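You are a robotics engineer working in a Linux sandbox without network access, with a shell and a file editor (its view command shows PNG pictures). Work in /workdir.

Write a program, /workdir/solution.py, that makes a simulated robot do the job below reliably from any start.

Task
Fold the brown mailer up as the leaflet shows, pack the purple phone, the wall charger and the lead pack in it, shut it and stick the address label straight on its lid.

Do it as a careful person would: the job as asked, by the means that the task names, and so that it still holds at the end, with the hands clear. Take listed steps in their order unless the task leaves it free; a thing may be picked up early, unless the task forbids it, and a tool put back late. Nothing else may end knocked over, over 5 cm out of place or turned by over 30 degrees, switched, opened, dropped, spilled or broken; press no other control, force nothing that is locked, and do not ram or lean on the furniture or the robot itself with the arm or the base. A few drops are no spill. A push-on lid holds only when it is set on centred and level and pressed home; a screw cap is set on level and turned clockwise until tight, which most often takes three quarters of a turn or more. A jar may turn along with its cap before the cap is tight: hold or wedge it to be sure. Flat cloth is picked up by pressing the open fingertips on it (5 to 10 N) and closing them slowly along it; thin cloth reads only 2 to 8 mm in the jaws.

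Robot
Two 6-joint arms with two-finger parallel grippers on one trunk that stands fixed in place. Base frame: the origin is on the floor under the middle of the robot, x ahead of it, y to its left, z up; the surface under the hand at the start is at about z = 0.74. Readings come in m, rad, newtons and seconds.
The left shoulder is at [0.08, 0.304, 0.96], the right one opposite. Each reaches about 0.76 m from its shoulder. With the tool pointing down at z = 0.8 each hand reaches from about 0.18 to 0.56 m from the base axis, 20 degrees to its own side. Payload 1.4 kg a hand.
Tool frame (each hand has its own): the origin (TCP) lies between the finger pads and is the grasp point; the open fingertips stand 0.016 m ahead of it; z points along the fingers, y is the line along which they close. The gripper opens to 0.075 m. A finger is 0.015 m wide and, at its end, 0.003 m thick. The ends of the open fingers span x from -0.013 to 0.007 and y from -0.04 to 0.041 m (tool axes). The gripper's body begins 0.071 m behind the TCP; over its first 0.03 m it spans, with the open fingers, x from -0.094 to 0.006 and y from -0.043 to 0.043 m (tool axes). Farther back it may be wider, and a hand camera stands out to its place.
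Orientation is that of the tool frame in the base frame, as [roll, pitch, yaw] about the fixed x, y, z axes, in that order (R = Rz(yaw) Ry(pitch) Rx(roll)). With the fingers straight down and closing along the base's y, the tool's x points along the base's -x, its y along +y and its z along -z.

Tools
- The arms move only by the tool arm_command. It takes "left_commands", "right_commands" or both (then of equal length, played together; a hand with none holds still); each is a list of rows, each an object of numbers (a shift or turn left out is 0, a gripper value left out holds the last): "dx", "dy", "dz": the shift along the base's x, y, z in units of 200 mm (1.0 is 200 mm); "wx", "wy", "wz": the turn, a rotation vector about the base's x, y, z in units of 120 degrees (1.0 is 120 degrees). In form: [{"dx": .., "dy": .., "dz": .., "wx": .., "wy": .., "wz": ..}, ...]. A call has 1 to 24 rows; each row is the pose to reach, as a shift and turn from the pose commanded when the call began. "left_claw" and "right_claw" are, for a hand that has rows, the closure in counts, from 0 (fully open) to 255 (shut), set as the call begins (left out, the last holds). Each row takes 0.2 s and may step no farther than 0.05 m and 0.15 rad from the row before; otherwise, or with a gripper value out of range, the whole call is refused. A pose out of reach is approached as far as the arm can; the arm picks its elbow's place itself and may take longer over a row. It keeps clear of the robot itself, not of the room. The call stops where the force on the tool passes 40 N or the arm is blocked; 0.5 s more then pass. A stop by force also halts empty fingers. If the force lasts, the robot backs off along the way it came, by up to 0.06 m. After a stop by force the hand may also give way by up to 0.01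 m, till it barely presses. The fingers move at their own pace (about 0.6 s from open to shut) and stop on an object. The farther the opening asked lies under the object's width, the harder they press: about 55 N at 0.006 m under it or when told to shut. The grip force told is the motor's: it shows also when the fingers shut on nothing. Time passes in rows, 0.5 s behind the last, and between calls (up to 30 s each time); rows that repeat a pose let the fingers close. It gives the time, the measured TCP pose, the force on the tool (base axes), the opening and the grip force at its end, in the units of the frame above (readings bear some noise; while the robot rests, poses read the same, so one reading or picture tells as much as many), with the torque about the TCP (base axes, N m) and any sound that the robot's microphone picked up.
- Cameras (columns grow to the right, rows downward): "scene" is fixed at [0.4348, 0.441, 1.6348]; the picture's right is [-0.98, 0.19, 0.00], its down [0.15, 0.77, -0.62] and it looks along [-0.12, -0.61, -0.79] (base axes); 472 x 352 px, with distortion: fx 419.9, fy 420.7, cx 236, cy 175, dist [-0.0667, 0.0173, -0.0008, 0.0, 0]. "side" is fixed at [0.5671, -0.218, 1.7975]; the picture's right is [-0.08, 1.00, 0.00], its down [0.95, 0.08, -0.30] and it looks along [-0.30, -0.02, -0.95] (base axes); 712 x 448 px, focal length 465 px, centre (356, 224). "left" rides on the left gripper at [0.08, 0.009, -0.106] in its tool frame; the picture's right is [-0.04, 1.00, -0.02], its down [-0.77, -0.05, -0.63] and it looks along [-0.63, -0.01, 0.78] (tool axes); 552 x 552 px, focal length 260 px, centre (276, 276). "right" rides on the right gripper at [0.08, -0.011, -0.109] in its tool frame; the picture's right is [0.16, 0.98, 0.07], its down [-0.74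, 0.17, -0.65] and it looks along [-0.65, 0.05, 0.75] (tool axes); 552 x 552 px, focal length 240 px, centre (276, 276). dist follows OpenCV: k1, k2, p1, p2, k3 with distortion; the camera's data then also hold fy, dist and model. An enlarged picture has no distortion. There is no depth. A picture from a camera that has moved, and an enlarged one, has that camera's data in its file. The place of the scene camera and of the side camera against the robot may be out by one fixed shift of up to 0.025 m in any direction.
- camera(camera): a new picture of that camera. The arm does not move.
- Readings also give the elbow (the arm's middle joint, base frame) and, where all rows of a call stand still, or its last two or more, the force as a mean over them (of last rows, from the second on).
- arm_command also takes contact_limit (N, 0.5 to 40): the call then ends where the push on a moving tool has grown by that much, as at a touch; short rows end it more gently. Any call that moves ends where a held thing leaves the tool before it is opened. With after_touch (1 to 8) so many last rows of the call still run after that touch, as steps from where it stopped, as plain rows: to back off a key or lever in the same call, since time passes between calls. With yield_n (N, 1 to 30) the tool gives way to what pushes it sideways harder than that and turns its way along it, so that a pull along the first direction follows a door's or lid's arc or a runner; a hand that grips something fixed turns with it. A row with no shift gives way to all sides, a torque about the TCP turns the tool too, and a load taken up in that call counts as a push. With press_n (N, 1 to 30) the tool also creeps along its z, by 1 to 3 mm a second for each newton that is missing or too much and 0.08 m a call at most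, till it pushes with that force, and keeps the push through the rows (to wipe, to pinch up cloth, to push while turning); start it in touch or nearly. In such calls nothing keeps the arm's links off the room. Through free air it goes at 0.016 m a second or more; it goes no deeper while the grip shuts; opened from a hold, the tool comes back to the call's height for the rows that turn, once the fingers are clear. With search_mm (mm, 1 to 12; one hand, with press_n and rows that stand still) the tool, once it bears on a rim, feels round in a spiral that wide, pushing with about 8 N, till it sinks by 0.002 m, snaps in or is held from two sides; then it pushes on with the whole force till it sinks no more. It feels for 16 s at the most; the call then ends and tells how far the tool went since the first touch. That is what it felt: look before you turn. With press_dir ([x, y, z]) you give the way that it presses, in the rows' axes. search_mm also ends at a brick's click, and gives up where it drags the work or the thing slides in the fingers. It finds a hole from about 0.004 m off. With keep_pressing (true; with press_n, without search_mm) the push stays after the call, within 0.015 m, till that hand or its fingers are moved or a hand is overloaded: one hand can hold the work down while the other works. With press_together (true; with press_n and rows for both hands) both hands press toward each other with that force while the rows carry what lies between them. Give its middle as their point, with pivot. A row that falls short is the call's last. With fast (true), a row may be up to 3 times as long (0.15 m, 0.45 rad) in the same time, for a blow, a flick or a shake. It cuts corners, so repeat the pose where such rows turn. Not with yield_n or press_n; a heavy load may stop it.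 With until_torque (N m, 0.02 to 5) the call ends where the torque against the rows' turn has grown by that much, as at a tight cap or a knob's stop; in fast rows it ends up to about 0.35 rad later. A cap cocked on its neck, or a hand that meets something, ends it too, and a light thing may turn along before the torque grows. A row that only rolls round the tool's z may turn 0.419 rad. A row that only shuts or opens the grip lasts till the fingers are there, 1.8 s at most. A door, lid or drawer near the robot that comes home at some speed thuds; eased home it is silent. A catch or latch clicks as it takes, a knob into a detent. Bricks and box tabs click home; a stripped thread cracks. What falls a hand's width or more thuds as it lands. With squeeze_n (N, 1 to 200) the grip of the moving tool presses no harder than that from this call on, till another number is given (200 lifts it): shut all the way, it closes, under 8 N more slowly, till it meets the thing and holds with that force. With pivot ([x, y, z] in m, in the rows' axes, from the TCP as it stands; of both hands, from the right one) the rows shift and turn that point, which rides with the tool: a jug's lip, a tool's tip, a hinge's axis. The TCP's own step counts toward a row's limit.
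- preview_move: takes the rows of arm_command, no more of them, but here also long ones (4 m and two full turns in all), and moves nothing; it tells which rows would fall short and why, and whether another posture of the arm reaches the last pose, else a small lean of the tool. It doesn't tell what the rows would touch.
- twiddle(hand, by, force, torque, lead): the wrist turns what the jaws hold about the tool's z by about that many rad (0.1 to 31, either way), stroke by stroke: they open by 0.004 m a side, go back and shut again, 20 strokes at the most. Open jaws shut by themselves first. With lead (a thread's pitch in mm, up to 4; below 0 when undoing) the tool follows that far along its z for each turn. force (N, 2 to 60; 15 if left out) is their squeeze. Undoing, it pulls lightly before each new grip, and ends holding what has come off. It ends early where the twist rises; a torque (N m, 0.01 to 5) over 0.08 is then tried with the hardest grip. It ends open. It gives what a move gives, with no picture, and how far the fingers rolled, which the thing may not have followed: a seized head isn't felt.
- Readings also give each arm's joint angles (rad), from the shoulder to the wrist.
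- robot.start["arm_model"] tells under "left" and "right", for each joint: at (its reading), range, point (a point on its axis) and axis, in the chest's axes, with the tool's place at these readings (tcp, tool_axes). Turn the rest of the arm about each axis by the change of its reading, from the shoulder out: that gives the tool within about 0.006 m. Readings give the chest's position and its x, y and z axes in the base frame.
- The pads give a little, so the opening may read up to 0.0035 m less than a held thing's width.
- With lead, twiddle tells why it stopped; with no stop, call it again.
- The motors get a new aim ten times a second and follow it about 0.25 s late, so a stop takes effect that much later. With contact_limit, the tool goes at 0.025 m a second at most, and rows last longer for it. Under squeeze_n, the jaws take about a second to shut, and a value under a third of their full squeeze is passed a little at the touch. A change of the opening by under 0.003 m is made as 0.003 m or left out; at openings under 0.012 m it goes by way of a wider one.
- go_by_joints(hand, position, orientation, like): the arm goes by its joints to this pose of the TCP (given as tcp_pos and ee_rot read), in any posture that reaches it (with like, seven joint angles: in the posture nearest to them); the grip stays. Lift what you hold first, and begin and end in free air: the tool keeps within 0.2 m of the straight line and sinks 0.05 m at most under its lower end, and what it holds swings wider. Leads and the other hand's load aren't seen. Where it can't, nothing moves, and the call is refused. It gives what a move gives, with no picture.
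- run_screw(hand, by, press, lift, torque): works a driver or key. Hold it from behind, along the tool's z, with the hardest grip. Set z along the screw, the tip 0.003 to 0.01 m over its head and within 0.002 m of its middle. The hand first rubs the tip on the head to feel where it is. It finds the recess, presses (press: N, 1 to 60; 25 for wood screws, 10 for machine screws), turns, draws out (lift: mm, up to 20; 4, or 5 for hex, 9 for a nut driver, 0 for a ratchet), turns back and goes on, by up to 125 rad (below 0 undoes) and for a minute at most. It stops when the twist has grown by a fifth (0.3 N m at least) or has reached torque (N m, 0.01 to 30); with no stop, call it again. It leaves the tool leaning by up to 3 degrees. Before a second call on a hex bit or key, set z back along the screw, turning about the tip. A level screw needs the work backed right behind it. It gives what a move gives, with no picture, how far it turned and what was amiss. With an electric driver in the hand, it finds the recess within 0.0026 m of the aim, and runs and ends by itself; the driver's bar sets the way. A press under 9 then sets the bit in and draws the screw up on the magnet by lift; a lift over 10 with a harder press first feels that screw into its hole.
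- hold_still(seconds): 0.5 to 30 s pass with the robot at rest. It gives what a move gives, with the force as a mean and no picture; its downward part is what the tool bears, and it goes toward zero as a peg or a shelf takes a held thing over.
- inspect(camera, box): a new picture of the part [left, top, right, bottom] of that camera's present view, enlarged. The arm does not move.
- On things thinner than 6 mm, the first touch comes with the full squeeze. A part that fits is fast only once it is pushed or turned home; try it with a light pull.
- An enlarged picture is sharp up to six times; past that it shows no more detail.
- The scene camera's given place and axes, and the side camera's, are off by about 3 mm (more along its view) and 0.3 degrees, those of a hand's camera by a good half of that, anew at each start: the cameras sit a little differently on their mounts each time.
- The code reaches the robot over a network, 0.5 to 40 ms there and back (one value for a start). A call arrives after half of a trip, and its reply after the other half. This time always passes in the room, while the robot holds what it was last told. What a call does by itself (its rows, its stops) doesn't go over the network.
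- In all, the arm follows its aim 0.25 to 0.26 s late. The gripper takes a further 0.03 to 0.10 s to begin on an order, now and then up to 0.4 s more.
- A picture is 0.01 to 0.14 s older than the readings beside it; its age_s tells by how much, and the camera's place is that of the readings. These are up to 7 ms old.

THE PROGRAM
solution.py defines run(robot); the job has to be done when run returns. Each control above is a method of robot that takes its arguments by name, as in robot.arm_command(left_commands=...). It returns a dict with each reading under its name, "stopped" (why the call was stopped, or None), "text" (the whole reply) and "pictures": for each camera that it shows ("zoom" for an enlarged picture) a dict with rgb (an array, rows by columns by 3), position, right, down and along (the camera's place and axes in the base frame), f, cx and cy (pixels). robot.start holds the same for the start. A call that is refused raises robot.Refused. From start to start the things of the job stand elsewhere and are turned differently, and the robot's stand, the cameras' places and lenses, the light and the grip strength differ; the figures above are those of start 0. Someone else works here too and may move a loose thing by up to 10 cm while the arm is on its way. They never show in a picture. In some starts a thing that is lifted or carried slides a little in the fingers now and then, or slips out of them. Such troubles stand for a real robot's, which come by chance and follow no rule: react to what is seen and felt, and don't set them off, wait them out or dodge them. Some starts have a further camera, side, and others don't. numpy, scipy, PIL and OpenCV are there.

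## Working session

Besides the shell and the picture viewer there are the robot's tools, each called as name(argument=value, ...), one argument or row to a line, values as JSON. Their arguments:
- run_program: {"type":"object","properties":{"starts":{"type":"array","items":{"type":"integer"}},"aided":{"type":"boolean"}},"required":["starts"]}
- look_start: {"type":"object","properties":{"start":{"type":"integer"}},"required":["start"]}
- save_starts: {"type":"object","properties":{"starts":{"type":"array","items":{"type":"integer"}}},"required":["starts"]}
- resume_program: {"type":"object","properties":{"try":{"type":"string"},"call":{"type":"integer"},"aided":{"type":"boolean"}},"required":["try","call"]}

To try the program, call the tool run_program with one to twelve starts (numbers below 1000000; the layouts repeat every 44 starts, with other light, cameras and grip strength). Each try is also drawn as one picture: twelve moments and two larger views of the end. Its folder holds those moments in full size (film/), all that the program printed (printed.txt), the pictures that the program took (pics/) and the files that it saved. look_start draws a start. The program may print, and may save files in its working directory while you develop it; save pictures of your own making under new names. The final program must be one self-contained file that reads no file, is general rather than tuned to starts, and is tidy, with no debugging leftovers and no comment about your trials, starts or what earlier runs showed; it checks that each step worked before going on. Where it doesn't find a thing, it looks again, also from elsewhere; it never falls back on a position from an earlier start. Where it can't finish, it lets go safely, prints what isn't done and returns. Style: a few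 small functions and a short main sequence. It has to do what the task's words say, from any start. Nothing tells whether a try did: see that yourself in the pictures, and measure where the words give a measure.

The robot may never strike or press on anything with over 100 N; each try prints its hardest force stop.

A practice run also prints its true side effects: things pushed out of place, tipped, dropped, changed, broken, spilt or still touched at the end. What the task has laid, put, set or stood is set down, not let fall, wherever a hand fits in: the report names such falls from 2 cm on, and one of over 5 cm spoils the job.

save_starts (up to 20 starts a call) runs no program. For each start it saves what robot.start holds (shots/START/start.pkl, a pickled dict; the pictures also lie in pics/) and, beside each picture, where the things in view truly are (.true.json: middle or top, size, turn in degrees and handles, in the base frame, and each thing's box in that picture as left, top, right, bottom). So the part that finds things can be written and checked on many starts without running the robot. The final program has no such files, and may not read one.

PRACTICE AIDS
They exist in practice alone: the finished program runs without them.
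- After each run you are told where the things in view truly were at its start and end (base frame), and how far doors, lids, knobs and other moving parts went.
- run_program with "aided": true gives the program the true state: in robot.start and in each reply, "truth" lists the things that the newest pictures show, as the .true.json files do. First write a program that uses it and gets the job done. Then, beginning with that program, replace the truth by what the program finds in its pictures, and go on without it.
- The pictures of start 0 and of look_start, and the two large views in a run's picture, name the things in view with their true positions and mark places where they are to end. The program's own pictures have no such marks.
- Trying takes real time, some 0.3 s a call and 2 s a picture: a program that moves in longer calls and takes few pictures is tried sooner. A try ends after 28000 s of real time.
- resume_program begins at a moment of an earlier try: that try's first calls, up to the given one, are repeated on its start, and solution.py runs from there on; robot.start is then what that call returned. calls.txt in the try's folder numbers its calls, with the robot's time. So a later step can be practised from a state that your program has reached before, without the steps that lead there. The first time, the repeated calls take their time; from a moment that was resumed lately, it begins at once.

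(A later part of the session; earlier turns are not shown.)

```bash
cd /workdir && cat src/3_cameras.py src/5_survey.py src/6_bench.py
```

```text
# ---------------------------------------------------------------- cameras

# Colours as log(red / green) + i log(blue / green): hue, its tolerance and the least saturation.
HUES = {"card": (-56, 30, 0.14), "mat": (-150, 35, 0.14), "phone": (63, 25, 0.25), "lead pack": (148, 22, 0.3)}
CARD_TONES = np.array([0.17, 0, -0.25])


class View:
    """A picture, with its camera's true pose and what the arms hide of it."""

    def __init__(self, picture, pose, tint, balls):
        self.pose, self.focal = pose, picture["f"]
        self.eye = pose[:3, 3]
        self.centre = np.array([picture["cx"], picture["cy"]]) - 0.5
        self.rgb = cv2.GaussianBlur(np.float32(picture["rgb"]), (0, 0), 0.7) + 8
        self.tones = np.log(self.rgb) - np.float32(tint)
        self.card = self.shows("card")
        rows, columns = self.card.shape
        pixels = grid(np.arange(0, rows + 4, 4), np.arange(0, columns + 4, 4))[..., ::-1]
        rays = unit(np.insert(pixels - self.centre, 2, self.focal, -1))
        self.sight = np.full(rays.shape[:2], 1e4, np.float32)
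        for centre, radius in zip(apply(inv(pose), balls[0]), balls[1] + 3):
            if norm(centre) > radius + 8:
                covered = rays @ centre > np.sqrt(centre @ centre - radius ** 2)
                self.sight[covered] = np.minimum(self.sight[covered], norm(centre) - radius)
        self.sight = cv2.erode(self.sight, np.ones((3, 3)), borderValue=0)

    def shows(self, kind):
        """For each pixel, how well it has this colour (0 to 1)."""
        red, green, blue = np.moveaxis(self.tones, -1, 0)
        chroma = red - green + 1j * (blue - green)
        if kind == "thing":
            return np.clip(1 - self.card - self.shows("mat"), 0, 1)
        if kind == "white":
            return np.clip(np.minimum((0.2 - np.abs(chroma)) * 12, (blue + 0.05) * 6), 0, 1)
        if kind == "dark":
            return np.clip(np.minimum((0.3 - np.abs(chroma - 0.15j)) * 12, (-0.2 - green) * 6), 0, 1)
        hue, tolerance, saturation = HUES[kind]
        error = np.abs(np.angle(chroma * np.exp(-1j * rad(hue)), deg=True))
        return np.float32(np.clip(0.5 + np.minimum((tolerance - error) / 16, (np.abs(chroma) - saturation) * 12), 0, 1))

    def project(self, points):
        local = (points - self.eye) @ self.pose[:3, :3]
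        return self.centre + self.focal * local[..., :2] / np.maximum(local[..., 2:], 1)

    def sees(self, points):
        return sample(self.sight, self.project(points) / 4) > norm(points - self.eye, axis=-1)

    def card_edges(self, points, along, across, bare, radius):
        """Looks across expected edges of card for real ones: how far off they are, and how clear.

        bare tells for each whether no other card should lie behind it.
        """
        ticks = np.arange(-14, 15)
        steps = np.maximum(radius / 11, 0.8 * norm(points - self.eye, axis=1) / self.focal)[:, None]
        spots = points[:, None] + (ticks * steps)[..., None] * across[:, None]
        lanes = [self.project(spots + k * along[:, None]) for k in (-1.2, 0, 1.2)]
        rgb, card = (np.mean([sample(image, lane) for lane in lanes], 0) for image in (self.rgb, self.card))
        slope = norm(rgb[:, 3:-1] - rgb[:, 1:-3], axis=2)
        before, peak, after = slope[:, :-2], slope[:, 1:-1], slope[:, 2:]
        misses = (ticks[3:-3] + 0.5 * (after - before) / np.maximum(2 * peak - before - after, 1e-3)) * steps
        clear = np.clip(peak / norm(rgb[:, 3:-3] + 10, axis=2) * 12 - 0.4, 0, 1) * (peak >= np.maximum(before, after))
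        free = self.sees(spots)
        clear *= card[:, :-6] * (1 - card[:, 6:] * bare[:, None]) * free[:, :-6] * free[:, 6:]
        clear *= np.clip(1 - (misses / np.maximum(radius, 2 * steps)) ** 2 / 1.5, 0, 1)
        best = np.arange(len(points)), clear.argmax(1)
        return misses[best], clear[best]


def told_pose(picture):
    axes = Rotation.from_matrix(np.transpose([picture[key] for key in ("right", "down", "along")]))
    return frame(axes.as_matrix(), np.array(picture["position"]) * 1e3)


class Cameras:
    """Takes pictures and puts right what the cameras' data are out by."""

    def __init__(self, rig):
        self.rig = rig
        self.first = rig.robot.start["pictures"]
        self.carriers = {arm.name: arm for arm in rig.arms}
        self.fixed = [name for name in self.first if name not in self.carriers]
        self.trusted = list(self.first)
        self.tints = {name: np.zeros(3) for name in self.first}
        self.fixes = {name: np.eye(4) for name in self.first}
        self.seats = {name: told_pose(picture) for name, picture in self.first.items()}
        for name, arm in self.carriers.items():
            self.seats[name] = inv(arm.tcp @ TIP) @ self.seats[name]

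    def pose(self, name):
        carrier = self.carriers[name].pose if name in self.carriers else np.eye(4)
        return carrier @ self.seats[name] @ self.fixes[name]

    def look(self, name, points=None):
        """A new view, enlarged on the given points."""
        first = self.first[name]
        size = np.array(first["rgb"].shape[1::-1])
        low, high = 0 * size, size
        if points is not None:
            local = apply(inv(self.pose(name)), points)
            pixels = (first["cx"], first["cy"]) + first["f"] * local[:, :2] / np.maximum(local[:, 2:], 1)
            low = np.clip(pixels.min(0) - 16, 0, size - 40)
            high = np.clip(pixels.max(0) + 16, low + 40, size)
        picture = self.rig.robot.inspect(camera=name, box=[int(v) for v in (*low, *high)])["pictures"]["zoom"]
        if name in self.carriers:
            self.carriers[name].locate(told_pose(picture) @ inv(TIP @ self.seats[name]))
        balls = [np.concatenate(parts) for parts in zip(*(arm.balls(arm.q, arm.gap) for arm in self.rig.arms))]
        return View(picture, self.pose(name), self.tints[name], balls)

    def views(self, points, afar=False):
        """New views from all cameras, or only from the fixed ones; these are enlarged on the points."""
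        return [self.look(name, points if name in self.fixed else None)
                for name in self.trusted if name in self.fixed or not afar]


# ---------------------------------------------------------------- finding things

MAT = np.array([456, 736])
BLANK_MIDDLE = shift(y=70)
BLANK = Mailer(np.eye(4)).points()
# Colour, length, width and height of the things to pack, in the order in which they are stacked.
ITEMS = {"phone": ("phone", 112, 48, 15), "lead pack": ("lead pack", 70, 48, 16), "charger": ("white", 56, 34, 16)}
LABEL_HEIGHT, LABEL_PLACE = 75, shift(30, 0, 64)
# How far an arm's joint offsets, its mount (shift, tilt) and its camera's seat may be from what is read.
ARM_ERRORS = np.r_[0.02, 0.008, 0.008, [0.03] * 3, [7] * 3, 0.006, 0.008, [2.5] * 3, [0.002] * 3]


def block(pose, *size, step=12):
    """Points that fill a block about a pose."""
    return apply(pose, grid(*(np.linspace(-s / 2, s / 2, int(np.ceil(s / step)) + 1) for s in size)).reshape(-1, 3))


def distance(points, others):
    return cKDTree(others).query(points)[0]


def surroundings(shape, near, far):
    """Points in a band round a flat shape."""
    points = block(shift(*shape.mean(0)), *np.ptp(shape[:, :2], axis=0) * 1.2 + 2 * far, 0, step=near)
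    return points[np.abs(distance(points, shape) - (near + far) / 2) < (far - near) / 2]


def cells_about(pose, length, width, step):
    return apply(pose, grid(np.arange(-length / 2, length / 2, step), np.arange(-width / 2, width / 2, step), [0])[:, :, 0])


def from_above(views, colour, cells):
    """How much each cell has a colour, in the views that see it."""
    seen = [view.sees(cells) for view in views]
    shown = [sample(view.shows(colour), view.project(cells)) for view in views]
    return np.float32(np.sum(np.multiply(seen, shown), 0) / np.maximum(np.sum(seen, 0), 1))


def match(cells, evidence, inside, outside, angles):
    """The score and pose at which evidence is highest inside a shape and lowest outside it."""
    x, y = cells[1, 0] - cells[0, 0], cells[0, 1] - cells[0, 0]
    axes = unit(np.array([x, y, np.cross(x, y)])).T
    reach = int(norm(np.vstack([inside, outside]), axis=1).max() / norm(x)) + 1
    best = (-np.inf, None)
    for angle in angles:
        kernel = np.zeros((2 * reach + 1,) * 2, np.float32)
        for points, sign in ((inside, 1), (outside, -1)):
            at = apply(turn(UP, angle), points)[:, :2] / norm(x) + reach + 0.5
            np.add.at(kernel, tuple(np.int32(at.T)), sign / len(points))
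        _, score, _, at = cv2.minMaxLoc(cv2.filter2D(np.float32(evidence), -1, kernel, borderType=cv2.BORDER_CONSTANT))
        if score > best[0]:
            best = score, frame(axes, cells[at[::-1]]) @ turn(UP, angle)
    return best


def find_blank(view, height):
    cells = cells_about(shift(450, -60, height), 900, 1320, 6)
    evidence = from_above([view], "card", cells) - from_above([view], "mat", cells)
    return match(cells, evidence, BLANK, surroundings(BLANK, 7, 25), range(0, 360, 4))


def find_mat(views, height):
    cells = cells_about(shift(450, -60, height), 1000, 1400, 5)
    mat = block(np.eye(4), *MAT, 0, step=5)
    border = mat[(np.abs(mat[:, :2]) > MAT / 2 - 30).any(1)]
    return match(cells, from_above(views, "mat", cells), border, surroundings(mat, 5, 30), range(-60, 60))


def find_item(views, name, cells, allowed):
    """The score and pose, with x along it, of one of the things to pack."""
    colour, length, width, _ = ITEMS[name]
    shape = block(np.eye(4), length - 2, width - 2, 0, step=2)
    evidence = np.mean([np.minimum(from_above(views, kind, cells - 6 * UP), from_above(views, kind, cells + 6 * UP))
                        for kind in (colour, "thing")], 0)
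    return match(cells, evidence * allowed, shape, surroundings(shape, 2, 12), range(0, 180, 3))


def find_label(views, cells, angles):
    """The score and pose of the label, with its y pointing into the feeder."""
    label, feeder = block(np.eye(4), 59, 84, 0, step=1), block(shift(y=45), 110, 100, 0, step=1)
    margin = label[(np.abs(label[:, :2]) > (22, 35)).any(1)]
    evidence = from_above(views, "white", cells) - from_above(views, "dark", cells)
    return match(cells, evidence, margin, feeder[distance(feeder, label) > 0.9], angles)


def fit_blank(view, pose):
    """The flat blank's exact pose as one view has it, or None."""
    blank = Mailer(pose)
    for radii in ((45, 30, 18, 10), (5, 3), (2,), (2,)):
        count, share = blank.fit([view], radii, (40, 40, 20, 4, 4, 8), 0.001, outline=True)
    return blank.pose if count > 90 and share > 0.55 else None


def sighting_poses(rig, arm, seat, target, obstacles, count=9):
    """Poses, as unlike each other as may be, from which the hand's camera sees a target past the fingers."""
    random, clearance, options = np.random.default_rng(0), rig.room(arm, 0, obstacles), []
    for camera, lean, toward, away in random.uniform((0, 0, 0, 290), (360, 55, 360, 380), (2500, 4)):
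        pose = hand(target, camera, lean, toward) @ shift(*-apply(seat, away * unit((0, -0.3, 1))))
        q, spare = arm.solve(pose)
        if spare > 25 and (pose @ seat)[2, 3] - target[2] > 0.72 * away and clearance(q) > 45:
            options.append((pose, q))
    chosen = options[:1]
    while options and len(chosen) < count:
        chosen.append(max(options, key=lambda option: min(norm(option[1] - q) for _, q in chosen)))
    return [pose for pose, q in sorted(chosen, key=lambda option: option[1][5])]


def calibrate(cameras, sightings, blank):
    """Fits the arms' errors to sightings of the blank; returns the blank's pose and each sighting's misfit."""
    def placed(errors):
        return shift(*errors[-4:-1] * 100) @ blank @ turn(UP, errors[-1] * 30)

    def misfits(errors):
        for arm, own in zip(cameras.rig.arms, errors[:-4].reshape(2, -1) * ARM_ERRORS):
            arm.offsets = own[:6]
            arm.mount = shift(*arm.points[0]) @ nudge(np.r_[own[6:10], own[10] - 0.012, 0]) @ shift(*-arm.points[0])
            cameras.fixes[arm.name] = nudge(own[11:])
        truly = placed(errors)
        return np.array([offset(arm.forward(links) @ cameras.seats[arm.name] @ cameras.fixes[arm.name], truly @ eye)
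                         for arm, links, eye in sightings]) * np.repeat([1, 300], 3)

    errors = least_squares(lambda e: np.r_[misfits(e).ravel(), 0.35 * e], np.zeros(2 * len(ARM_ERRORS) + 4),
                           loss="soft_l1", max_nfev=15).x
    return placed(errors), norm(misfits(errors), axis=1)


# ---------------------------------------------------------------- the work place

ASIDE = {"lean": 0, "spread": 400}
STANCES = ({}, {"lean": 28, "spread": 160}, ASIDE)


def require(condition, otherwise):
    if not condition:
        raise Trouble(otherwise)


class Bench(Rig):
    """The robot with what it knows of its work place."""

    def __init__(self, robot):
        super().__init__(robot)
        self.cameras = Cameras(self)
        self.box = self.label = self.mat = self.holder = None
        self.items, self.spots, self.packed, self.labelled = {}, {}, [], False
        self.fixtures = cKDTree(np.vstack([block(shift(400, 0, self.table + 70), 500, 1200, 0),
                                           block(shift(590, 0, self.table + 200), 0, 1200, 300)]))

    def item_points(self, but=None):
        return [block(pose, *ITEMS[name][1:]) for name, pose in self.items.items() if name != but]

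    def standing(self):
        """What stands up from the table."""
        points = self.box.points()
        return np.vstack([self.fixtures.data, points[points[:, 2] > self.table + 20]])

    def obstacles(self):
        return np.vstack([self.fixtures.data, *self.item_points()] + ([self.box.points()] if self.box else []))

    def ease(self, arm, pose, gap=0, newtons=0, things=None):
        """How many mm a pose, pressing down with a force, has to spare: of reach and of room."""
        q, spare = arm.solve(pose)
        if spare < -30:
            return spare
        centres, radii = arm.balls(q, gap)
        aimed = arm.balls(np.clip(q + arm.levers(q) @ down(newtons) / STIFFNESS, arm.low, arm.high), gap)[0]
        return min(spare, (np.minimum((things or self.fixtures).query(centres)[0] - 5, off_body(aimed) - 18) - radii).min())

    def inside_mat(self, points):
        """How far points lie inside the mat's edge."""
        return (MAT / 2 - np.abs(apply(inv(self.mat), points)[..., :2])).min(-1)

    def go(self, arm, goal, gap=None):
        self.swing(arm, goal, self.obstacles(), gap)

    def work(self, routes, **options):
        """Moves along routes that are given in the mailer's axes."""
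        def placed(stop):
            pose, push = stop if isinstance(stop, tuple) else (stop, NO_PUSH)
            return self.box.pose @ pose, self.box.pose[:3, :3] @ push
        self.move({arm: [placed(stop) for stop in route] for arm, route in routes.items()}, **options)

    def approach(self, goals, gap):
        """Brings hands to poses in the mailer's axes, and follows it if it has moved meanwhile."""
        for _ in range(3):
            before = self.box.pose
            for arm, goal in goals.items():
                self.go(arm, before @ goal, gap)
            self.measure()
            if apart(before, self.box.pose) < 20:
                return
        raise Trouble("the mailer does not stay put")

    def release(self, *arms, gap=30, retreat=50):
        """Lets go and draws back along the fingers, or more steeply where the reach ends."""
        def way_back(arm):
            ends = [shift(z=retreat * rise) @ arm.goal @ back(retreat * (1 - rise)) for rise in (0, 0.4, 0.8)]
            return [next((end for end in ends if arm.solve(end)[1] > -3), arm.goal)]
        self.move({arm: [arm.pose] for arm in arms}, settle=0)
        self.grip(gap, *arms)
        self.move({arm: way_back(arm) for arm in arms}, settle=0)
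        if self.holder in arms:
            self.holder = None

    def stand_by(self, *arms, lean=12, spread=250):
        """Takes arms up and aside, to where their cameras overlook the table."""
        for arm in arms or self.arms:
            goal = hand((290, -spread * arm.side, 995 + 2.5 * lean), 180 + 25 * arm.side, lean, 180)
            if apart(arm.goal, goal) > 5:
                self.go(arm, goal, 20)

    def overview(self, **stance):
        self.stand_by(**stance)
        return self.cameras.views(block(shift(450, -80, self.table), 750, 1100, 0))

    def measure(self, side=0, **expected):
        """Fits the mailer to new pictures.

        expected gives the angles that some hinges should have by now, on one side or both;
        a pair of angles stands for a step that has worked and one that has not.
        """
        box = self.box
        guesses = np.tile(box.angles, (2, 1))
        for panel, each in product(expected, [side] if side else [1, -1]):
            guesses[:, part(panel, each)] = expected[panel]
        views = self.cameras.views(np.vstack([Mailer(box.pose, guess).points() for guess in guesses]))
        share = box.track(views, self.table, guesses[:1 + np.ptp(guesses, axis=0).any()])
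        require(share > 0.3, "the mailer was lost from sight")


def locate_blank(bench):
    for stance in STANCES:
        score, pose = max((find_blank(view, bench.table) for view in bench.overview(**stance)), key=lambda f: f[0])
        if score > 1.1:
            return pose
    raise Trouble("the flat mailer was not found")


def sight_blank(cameras, name, blank):
    """Where a camera is against the blank, or None; its colours are balanced on the card."""
    view = cameras.look(name, apply(blank, BLANK) if name in cameras.fixed else None)
    seen = fit_blank(view, blank)
    if seen is not None:
        points = apply(seen, BLANK)
        tones = sample(view.tones, view.project(points[view.sees(points)]))
        cameras.tints[name] = cameras.tints[name] + np.median(tones, 0) - CARD_TONES
        return inv(seen) @ view.pose


def calibrate_on_blank(bench):
    """Looks at the flat blank from many sides to learn where the hands and cameras truly are."""
    cameras, blank, sightings = bench.cameras, locate_blank(bench), []
    for arm in bench.arms:
        target = (blank @ BLANK_MIDDLE)[:3, 3]
        for pose in sighting_poses(bench, arm, cameras.seats[arm.name], target, bench.obstacles()):
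            with suppress(Trouble):
                bench.go(arm, pose, 4)
            eye = sight_blank(cameras, arm.name, blank)
            if eye is not None:
                sightings.append((arm, arm.links, eye))
        bench.stand_by(arm)
    blank, misfits = calibrate(cameras, sightings, blank) if sightings else (blank, [])
    good = [arm for (arm, _, _), misfit in zip(sightings, misfits) if misfit < 3]
    require(min(map(good.count, bench.arms)) > 5, "the arms could not be calibrated")
    for name in cameras.fixed:
        eye = sight_blank(cameras, name, blank)
        if eye is not None:
            cameras.fixes[name] = inv(cameras.seats[name]) @ blank @ eye
        else:
            cameras.trusted.remove(name)
    bench.box, bench.table = Mailer(blank), blank[2, 3]


def map_room(bench):
    """Finds the mat and the label, and notes what must not be touched: the feeder and the leaflet behind the mat."""
    views = bench.overview(lean=0)
    for stance in STANCES:
        views += bench.overview(**stance)
        mat_score, mat = find_mat(views, bench.table)
        score, label = find_label(views, cells_about(mat @ shift(z=LABEL_HEIGHT), *MAT + 240, 3), range(0, 360, 4))
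        if mat_score > 0.3 and score > 1.0:
            feeder = block(label @ shift(0, 41, -LABEL_HEIGHT / 2), 120, 118, LABEL_HEIGHT)
            leaflet = block(mat @ shift(MAT[0] / 2 + 10) @ turn(Y_AXIS, 12) @ shift(z=170), 0, 580, 340)
            bench.mat, bench.label = mat, label
            bench.fixtures = cKDTree(np.vstack([feeder, block(label, 60, 85, 0), leaflet]))
            return
    raise Trouble("the mat and the label were not found")


def spot_item(bench, views, name, about, size, step):
    """Seeks a thing in an area about a pose and notes where it is; returns whether it was there."""
    cells = cells_about(shift(z=bench.table + 8 - about[2, 3]) @ about, *size, step)
    others = np.vstack([bench.fixtures.data, *bench.item_points(but=name)])
    score, pose = find_item(views, name, cells, (bench.inside_mat(cells) > -8) & (distance(cells, others) > 10))
    if score > 0.35:
        bench.items[name] = pose
    return score > 0.35


def find_items(bench):
    """Finds the things that are still to be packed."""
    views, wanted = [], [name for name in ITEMS if name not in bench.packed]
    for stance in STANCES:
        views += bench.overview(**stance)
        bench.items = {}
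        missing = [name for name in wanted if not spot_item(bench, views, name, bench.mat, MAT + 60, 3)]
        if not missing:
            return
    raise Trouble("not found: " + ", ".join(missing))
```

```bash
cd /workdir && cat dev/harness.py; head -60 runs/092_start56/log.txt | cut -c1-200
```

```text
# dev harness: logging against the truth, state saving for resumes
import sys,os,re,pickle,glob,time,copy,traceback
import numpy as np,sol
from sol import *
np.set_printoptions(precision=1,suppress=True,linewidth=220)
TN={'front':'front wall','back':'back wall','lid':'lid','tuck':'tuck flap','wing':'%s lid wing','outer':'%s outer wall','top':'%s wall top','inner':'%s inner wall','front_ear':'%s front ear','back_ear':'%s back ear'}
AB={'front':'F','back':'B','lid':'L','tuck':'T','wing':'w','outer':'o','top':'t','inner':'i','front_ear':'fe','back_ear':'be'}
NAMES=[None]+['brown mailer '+TN[p].replace('%s','right' if s>0 else 'left') for p,s in PARTS[1:]]
SHORT=[None]+[('' if p in SPINE else 'r' if s>0 else 'l')+AB[p] for p,s in PARTS[1:]]
class G:peek=();cheat=True;calls=0;pics=0;truth={};stamp={};shown=np.zeros(len(PARTS));W=np.zeros(3);t=0;key=None;bench=None;verbose=True;looks=[];states={}
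def tpose(n='brown mailer'):
    t=G.truth.get(n);return None if t is None else shift(*np.array(t['centre'])*1e3+G.W)@turn(UP,t['yaw'])
def tangles():return np.array([0]+[G.truth.get(n,{}).get('now',0) for n in NAMES[1:]],float)
def fmt(v):return ' '.join(f'{x:.0f}' for x in v)
def tstate():
    a=tangles();m=G.truth.get('brown mailer')
    if not m:return ''
    o=f"[{fmt(tpose()[:2,3])} {m['yaw']:.0f}"+(f" t{m['tilt']}" if m.get('tilt',0)>1 else '')+'] '
    for i in range(1,len(a)):
        if abs(a[i]-G.shown[i])>2.5:o+=f'{SHORT[i]}={a[i]:.0f} ';G.shown[i]=a[i]
    return o
def where():
    f=[f for f in traceback.extract_stack() if f.filename.endswith('sol.py') and f.lineno>STEP0];return '.'.join(x.name[:9] for x in f[-2:-1])+(f"/{f[-1].name[:10]}{f[-1].lineno-getattr(getattr(sol,f[-1].name,None),'__code__',tpose.__code__).co_firstlineno}" if f else '')
STEP0=sol.locate_blank.__code__.co_firstlineno
def key(r):return (r['t'],*r['left_tcp_pos'],*r['right_tcp_pos'])
class Robot:
    def __init__(s,r):s.r=r;s.start=r.start;s.Refused=r.Refused;s.note(r.start)
    def note(s,r):
        for t in r.get('truth',[]):
            o=G.truth.get(t['name'])
            if o and 'mailer' not in t['name'] and norm(np.subtract(o['centre'],t['centre']))>(.0015 if 'label' in t['name'] else .006) and not re.search('carry|label|rake',where()):print('MOVED',G.calls,t['name'],fmt(np.subtract(t['centre'],o['centre'])*1e3)) if 'label' in t['name'] else print(f"#{G.calls} moved",t['name'],fmt(np.array(t['centre'])*1e3+G.W))
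        for t in r.get('truth',[]):G.truth[t['name']]=t;G.stamp[t['name']]=G.calls
        if 't' in r:G.t=r['t'];G.key=key(r);G.moved=G.calls
    def __getattr__(s,k):
        def f(**o):
            G.calls+=1;r=getattr(s.r,k)(**o);s.note(r)
            for p in r.get('pictures',{}).values():p['n']=G.pics;G.pics+=1
            if k not in('inspect','camera'):
                for l in r['text'].split('\n'):
                    if not re.match(r'(t:|left_|right_|chest|(left|right) joints allow)',l):print('  !',re.sub(r'.*arm can: ','reach: ',l)[:130])
            return r
        return f
def wrap(owner,name):
    def deco(g):
        f=getattr(owner,name);setattr(owner,name,lambda *a,**k:g(f,*a,**k))
    return deco
@wrap(View,'__init__')
def _(f,self,picture,pose,tint,balls):
    f(self,picture,pose,tint,balls);self.args=({k:v for k,v in picture.items() if k!='rgb'},pose,tint,balls)
def peek(b):
    # dev only: an extra picture to refresh the truth
    if G.peek and b.box and any(p in where() for p in G.peek):b.cameras.look(b.cameras.fixed[-1],b.box.points())
@wrap(Rig,'play')
def _(f,self,paths,*a,**k):
    arms=list(paths)
    try:f(self,paths,*a,**k)
    finally:
        if self.mat is not None and 'label' not in where():
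            for x,p in paths.items():
                m=min((self.fixtures.query(c)[0]-r).min() for q,_ in p for c,r in[x.balls(q,x.gap)])
                if m<8:print(f'NEAR {G.calls} {where()} {m:.0f}')
        peek(self);old=G.__dict__.get('line');s=tstate();free=any(x.name=='swing' for x in traceback.extract_stack());G.line=s.split(']')[0]+'] '
        if G.verbose and self.box and not(free and s==old):
            print(f"#{G.calls} {where()}{' go' if free else ''} {s[len(old):] if old and s.startswith(old) else s}"+''.join(f"|{a.name[0]} g{a.gap:.0f}/{a.squeeze:.0f} f{fmt(self.box.pose[:3,:3].T@a.force)} p{fmt(apply(inv(self.box.pose if tpose() is None else tpose()),a.pose[:3,3]))}" for a in arms).replace('-0 ','0 '))
def keep(kind,views,**o):
    G.looks.append(dict(kind=kind,views=[v.args for v in views],truth=copy.deepcopy(G.truth),fresh={n for n,c in G.stamp.items() if c>G.calls-len(views)},W=G.W,call=G.calls,where=where(),**o));pickle.dump(G.looks,open('looks.pkl','wb'))
def boxerr(box,fresh):
    if 'brown mailer' not in G.truth:return f'[{fmt(box.pose[:2,3])} {yaw(box.pose):.0f}] {fmt(box.angles[1:])}'
    T=tpose();e=box.angles-tangles()
    return (f"e{fmt(box.pose[:2,3]-T[:2,3])} {(yaw(box.pose)-yaw(T)+180)%360-180:.0f} " if 'brown mailer' in fresh else '')+' '.join(f'{SHORT[i]}{e[i]:+.0f}' for i in range(1,len(e)) if abs(e[i])>4 and NAMES[i] in fresh)
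if hasattr(Mailer,'track'):
  @wrap(Mailer,'track')
  def _(f,self,views,*a):
    keep('track',views,box=(self.pose,self.angles.copy()),args=a);t=time.process_time();r=f(self,views,*a)
    print(f"#{G.calls} {where()} LOOK{len(G.looks)-1} {tstate()}: {boxerr(self,G.looks[-1]['fresh'])} q{r:.2f} ~"+' '.join(f'{SHORT[i]}{self.angles[i]:.0f}' for i in range(1,len(PARTS)) if NAMES[i] not in G.looks[-1]['fresh'] and abs(self.angles[i]-G.shown[i])>4),end='')
    fresh=G.looks[-1]['fresh']
    if G.cheat and 'brown mailer' in fresh:
        T=shift(*tpose()[:2,3],a[0])@turn(UP,yaw(tpose()));A=np.where([n in fresh for n in NAMES],tangles(),self.angles)
        if apart(T,self.pose)>8 or r<.3:self.pose=T;r=1;print(' CHEAT',end='')
        self.angles=np.where(np.abs(A-self.angles)>5,A,self.angles)
    print();return r
@wrap(Bench,'overview')
def _(f,self,**k):
    v=f(self,**k);keep('overview',v,table=self.table,box=self.box and (self.box.pose,self.box.angles));return v
ITN={'phone':('purple phone',90),'lead pack':('lead pack',0),'charger':('wall charger',0),'label':('address label',0)}
def iterr(n,P):
    T=tpose(ITN[n][0])
    return fmt([*P[:2,3],yaw(P)]) if T is None else 'e'+fmt([*apply(inv(P),T[:3,3])[:2],(yaw(P)-yaw(T)-ITN[n][1]+90)%180-90])
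@wrap(sol,'find_item')
def _(f,views,name,cells,allowed):
    s,P=f(views,name,cells,allowed);keep('item',views,name=name,pose=P);print(f"#{G.calls} ITEM{len(G.looks)-1} {name[:5]} {s:.2f} {iterr(name,P)}");return s,P
@wrap(sol,'find_label')
def _(f,views,*a):
    s,P=f(views,*a);keep('label',views,pose=P);print(f"#{G.calls} LABEL{len(G.looks)-1} {s:.2f} {iterr('label',P)}");return s,P
@wrap(sol,'calibrate')
def _(f,cameras,sightings,blank):
    B,e=f(cameras,sightings,blank);G.W=np.zeros(3);T=tpose()
    if T is not None:G.W=B[:3,3]+(0,0,.8)-T[:3,3]
    print('cal',len(e),f'{np.median(e):.1f} {e.max():.1f} W',G.W);return B,e
def save(bench,name):
    r=bench.robot;bench.robot=None;G.states[G.key]=(name,G.moved,G.W,copy.deepcopy(G.truth),pickle.dumps(bench));bench.robot=r;pickle.dump(G.states,open('state.pkl','wb'))
def load(data,robot):
    b=pickle.loads(data);b.robot=robot
    return b
def begin(robot):
    sys.stdout=open('log.txt','w',buffering=1);now=robot.start;robot=Robot(robot)
    if now['t']==0:
        b=Bench(robot)
        for p in b.cameras.first.values():p['rgb']=np.zeros(p['rgb'].shape[:2]+(0,))
        return b
    st=re.search(r'start(\d+)',os.getcwd()).group(1);far=lambda k:np.abs(np.subtract(k,key(now)))@[1,*[300]*6];best=9e9
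    for f in sorted(glob.glob(f'/workdir/runs/*_start{st}/looks.pkl')+glob.glob(f'/workdir/runs/*_start{st}/new'))[::-1]:
        f=os.path.dirname(f)+'/state.pkl'
        if not os.path.exists(f):continue
        d=pickle.load(open(f,'rb'));k=min(d,key=far);best=min(best,far(k))
        if far(k)<4:
            name,G.calls,G.W,tr,data=d[k];G.moved=G.calls;G.truth={**tr,**G.truth};print('resumed',f.split('/')[-2],name,G.calls,round(far(k),2));b=load(data,robot);b.take(now);return b
    raise SystemExit(f'NO STATE {best}')
PREP='calibrate_on_blank;map_room;find_items;plan_spots'
ALL='PREP;bring_blank;raise_front_wall;raise_back_wall;fold_left_side;fold_right_side;pack;fold_wings;fold_tuck;shut_lid;stick_label'
def steps(robot,text):
    text=text.replace('ALL',ALL).replace('PREP',PREP);b=begin(robot);open('new','w')
    try:
        for s in text.split(';'):
            s=s.strip();name,*args=s.split(' ',1);t=time.time()
            eval(f"{name}(b,{''.join(args)})",vars(sol),dict(b=b));save(b,s);print(f'== #{G.moved} {s} t{G.t:.0f} {tstate()}')
    except Trouble as e:print('TROUBLE',G.moved,e);save(b,'trouble')
    except Exception:print(traceback.format_exc()[-700:])
def views_of(run,look):
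    fs=sorted((f for f in glob.glob(f'/workdir/runs/{run}/pics/*.png') if '/000_' not in f),key=lambda f:int(os.path.basename(f).split('_')[0]))
    return [View(dict(p,rgb=cv2.imread(fs[p['n']])[:,:,::-1]),*a) for p,*a in look['views']]
def looks_of(run):return pickle.load(open(f'/workdir/runs/{run}/looks.pkl','rb'))
def load(data,robot):
    b=pickle.loads(data);b.robot=robot
    for k,v in dict(labelled=False).items():b.__dict__.setdefault(k,v)
    for a in b.arms:a.__dict__.setdefault('source',None)
    return b
def verdict():
    if 'brown mailer' not in G.truth:return
    B=inv(tpose());o=[]
    for n in('purple phone','lead pack','wall charger','address label'):
        if n in G.truth:P=B@tpose(n);o.append(f"{n.split()[-1][:5]} {fmt([*P[:3,3],yaw(P)])}"+(f" t{G.truth[n]['tilt']}" if G.truth[n].get('tilt',0)>3 else ''))
    print('END',f't{G.t:.0f}',' | '.join(o),'|',fmt(tangles()[1:]))
def JOBS(b,first=0,last=9):
    # the real main sequence, with a saved state after each step
    def logged(f):
        def g(b):
            try:f(b)
            except (Trouble,b.robot.Refused):print('TROUBLE in',f.__name__,G.moved,end=' ');save(b,'trouble');raise
            save(b,f.__name__);print(f'== #{G.moved} {f.__name__} t{G.t:.0f} {tstate()}')
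        return g
    for name,fs in list(JOB.items())[first:last]:
        if not achieve(b,tuple(map(logged,fs))):print('GAVE UP',name);break
    verdict()
sol.JOBS=JOBS
_load=load
def load(data,robot):
    b=_load(data,robot)
    if b.box:b.box.__dict__.setdefault('latched',b.__dict__.get('latched',[]))
    return b
cal 18 4.1 9.7 W [-4.   3.8  2.8]
TROUBLE in calibrate_on_blank 45 Trouble: the arms could not be calibrated
cal 18 4.1 9.2 W [-3.9  3.8  3. ]
TROUBLE in calibrate_on_blank 96 Trouble: the arms could not be calibrated
cal 18 4.3 9.5 W [-3.8  3.8  2.8]
TROUBLE in calibrate_on_blank 145 Trouble: the arms could not be calibrated
cal 18 4.2 9.2 W [-3.9  3.8  2.9]
TROUBLE in calibrate_on_blank 194 Trouble: the arms could not be calibrated
GAVE UP finding the things
END t353 phone -55 419 7 46 | pack 167 424 7 -28 | charg 54 427 7 -112 | label 163 -184 74 -84 | 0 -0 -0 -0 -0 -0 0 0 0 0 -0 -0 0 -0 0 -0
== #200 JOBS t353 [280 -279 -14] 
```

```bash
cd /workdir && grep -H '^cal' runs/*/log.txt | cut -c1-100 | tail -50
```

```text
runs/075_start1/log.txt:cal 18 1.0 1.5 W [-2.5  7.2  3.1]
runs/075_start4/log.txt:cal 18 1.0 2.0 W [-0.7  0.2  3. ]
runs/076_start1/log.txt:cal 18 0.9 1.4 W [-2.5  7.2  3.2]
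runs/076_start16/log.txt:cal 18 1.2 2.0 W [-12.    1.1   3.8]
runs/076_start4/log.txt:cal 18 0.9 1.7 W [-0.5  1.2  2.9]
runs/077_start1/log.txt:cal 18 0.9 1.4 W [-2.4  7.1  3.1]
runs/077_start16/log.txt:cal 18 1.1 2.0 W [-12.    1.2   3.9]
runs/090_start47/log.txt:cal 18 2.5 5.3 W [-6.8 -5.3  2.5]
runs/090_start53/log.txt:cal 18 1.0 1.4 W [ 0.9 -3.7  4.1]
runs/090_start59/log.txt:cal 18 1.4 3.2 W [-0.4  6.2  2.5]
runs/091_start49/log.txt:cal 17 1.1 2.4 W [7.2 4.2 3.7]
runs/092_start44/log.txt:cal 18 2.8 4.3 W [ 9.  -2.6  3.5]
runs/092_start44/log.txt:cal 16 1.8 2.8 W [ 8.  -3.2  4. ]
runs/092_start46/log.txt:cal 18 3.8 4.6 W [-2.   4.9  3.9]
runs/092_start46/log.txt:cal 18 0.8 1.2 W [-2.6  4.9  4.7]
runs/092_start54/log.txt:cal 18 1.9 5.5 W [-1.8  4.4  2.2]
runs/092_start54/log.txt:cal 18 1.0 1.6 W [-2.7  4.   3.5]
runs/092_start56/log.txt:cal 18 4.1 9.7 W [-4.   3.8  2.8]
runs/092_start56/log.txt:cal 18 4.1 9.2 W [-3.9  3.8  3. ]
runs/092_start56/log.txt:cal 18 4.3 9.5 W [-3.8  3.8  2.8]
runs/092_start56/log.txt:cal 18 4.2 9.2 W [-3.9  3.8  2.9]
```

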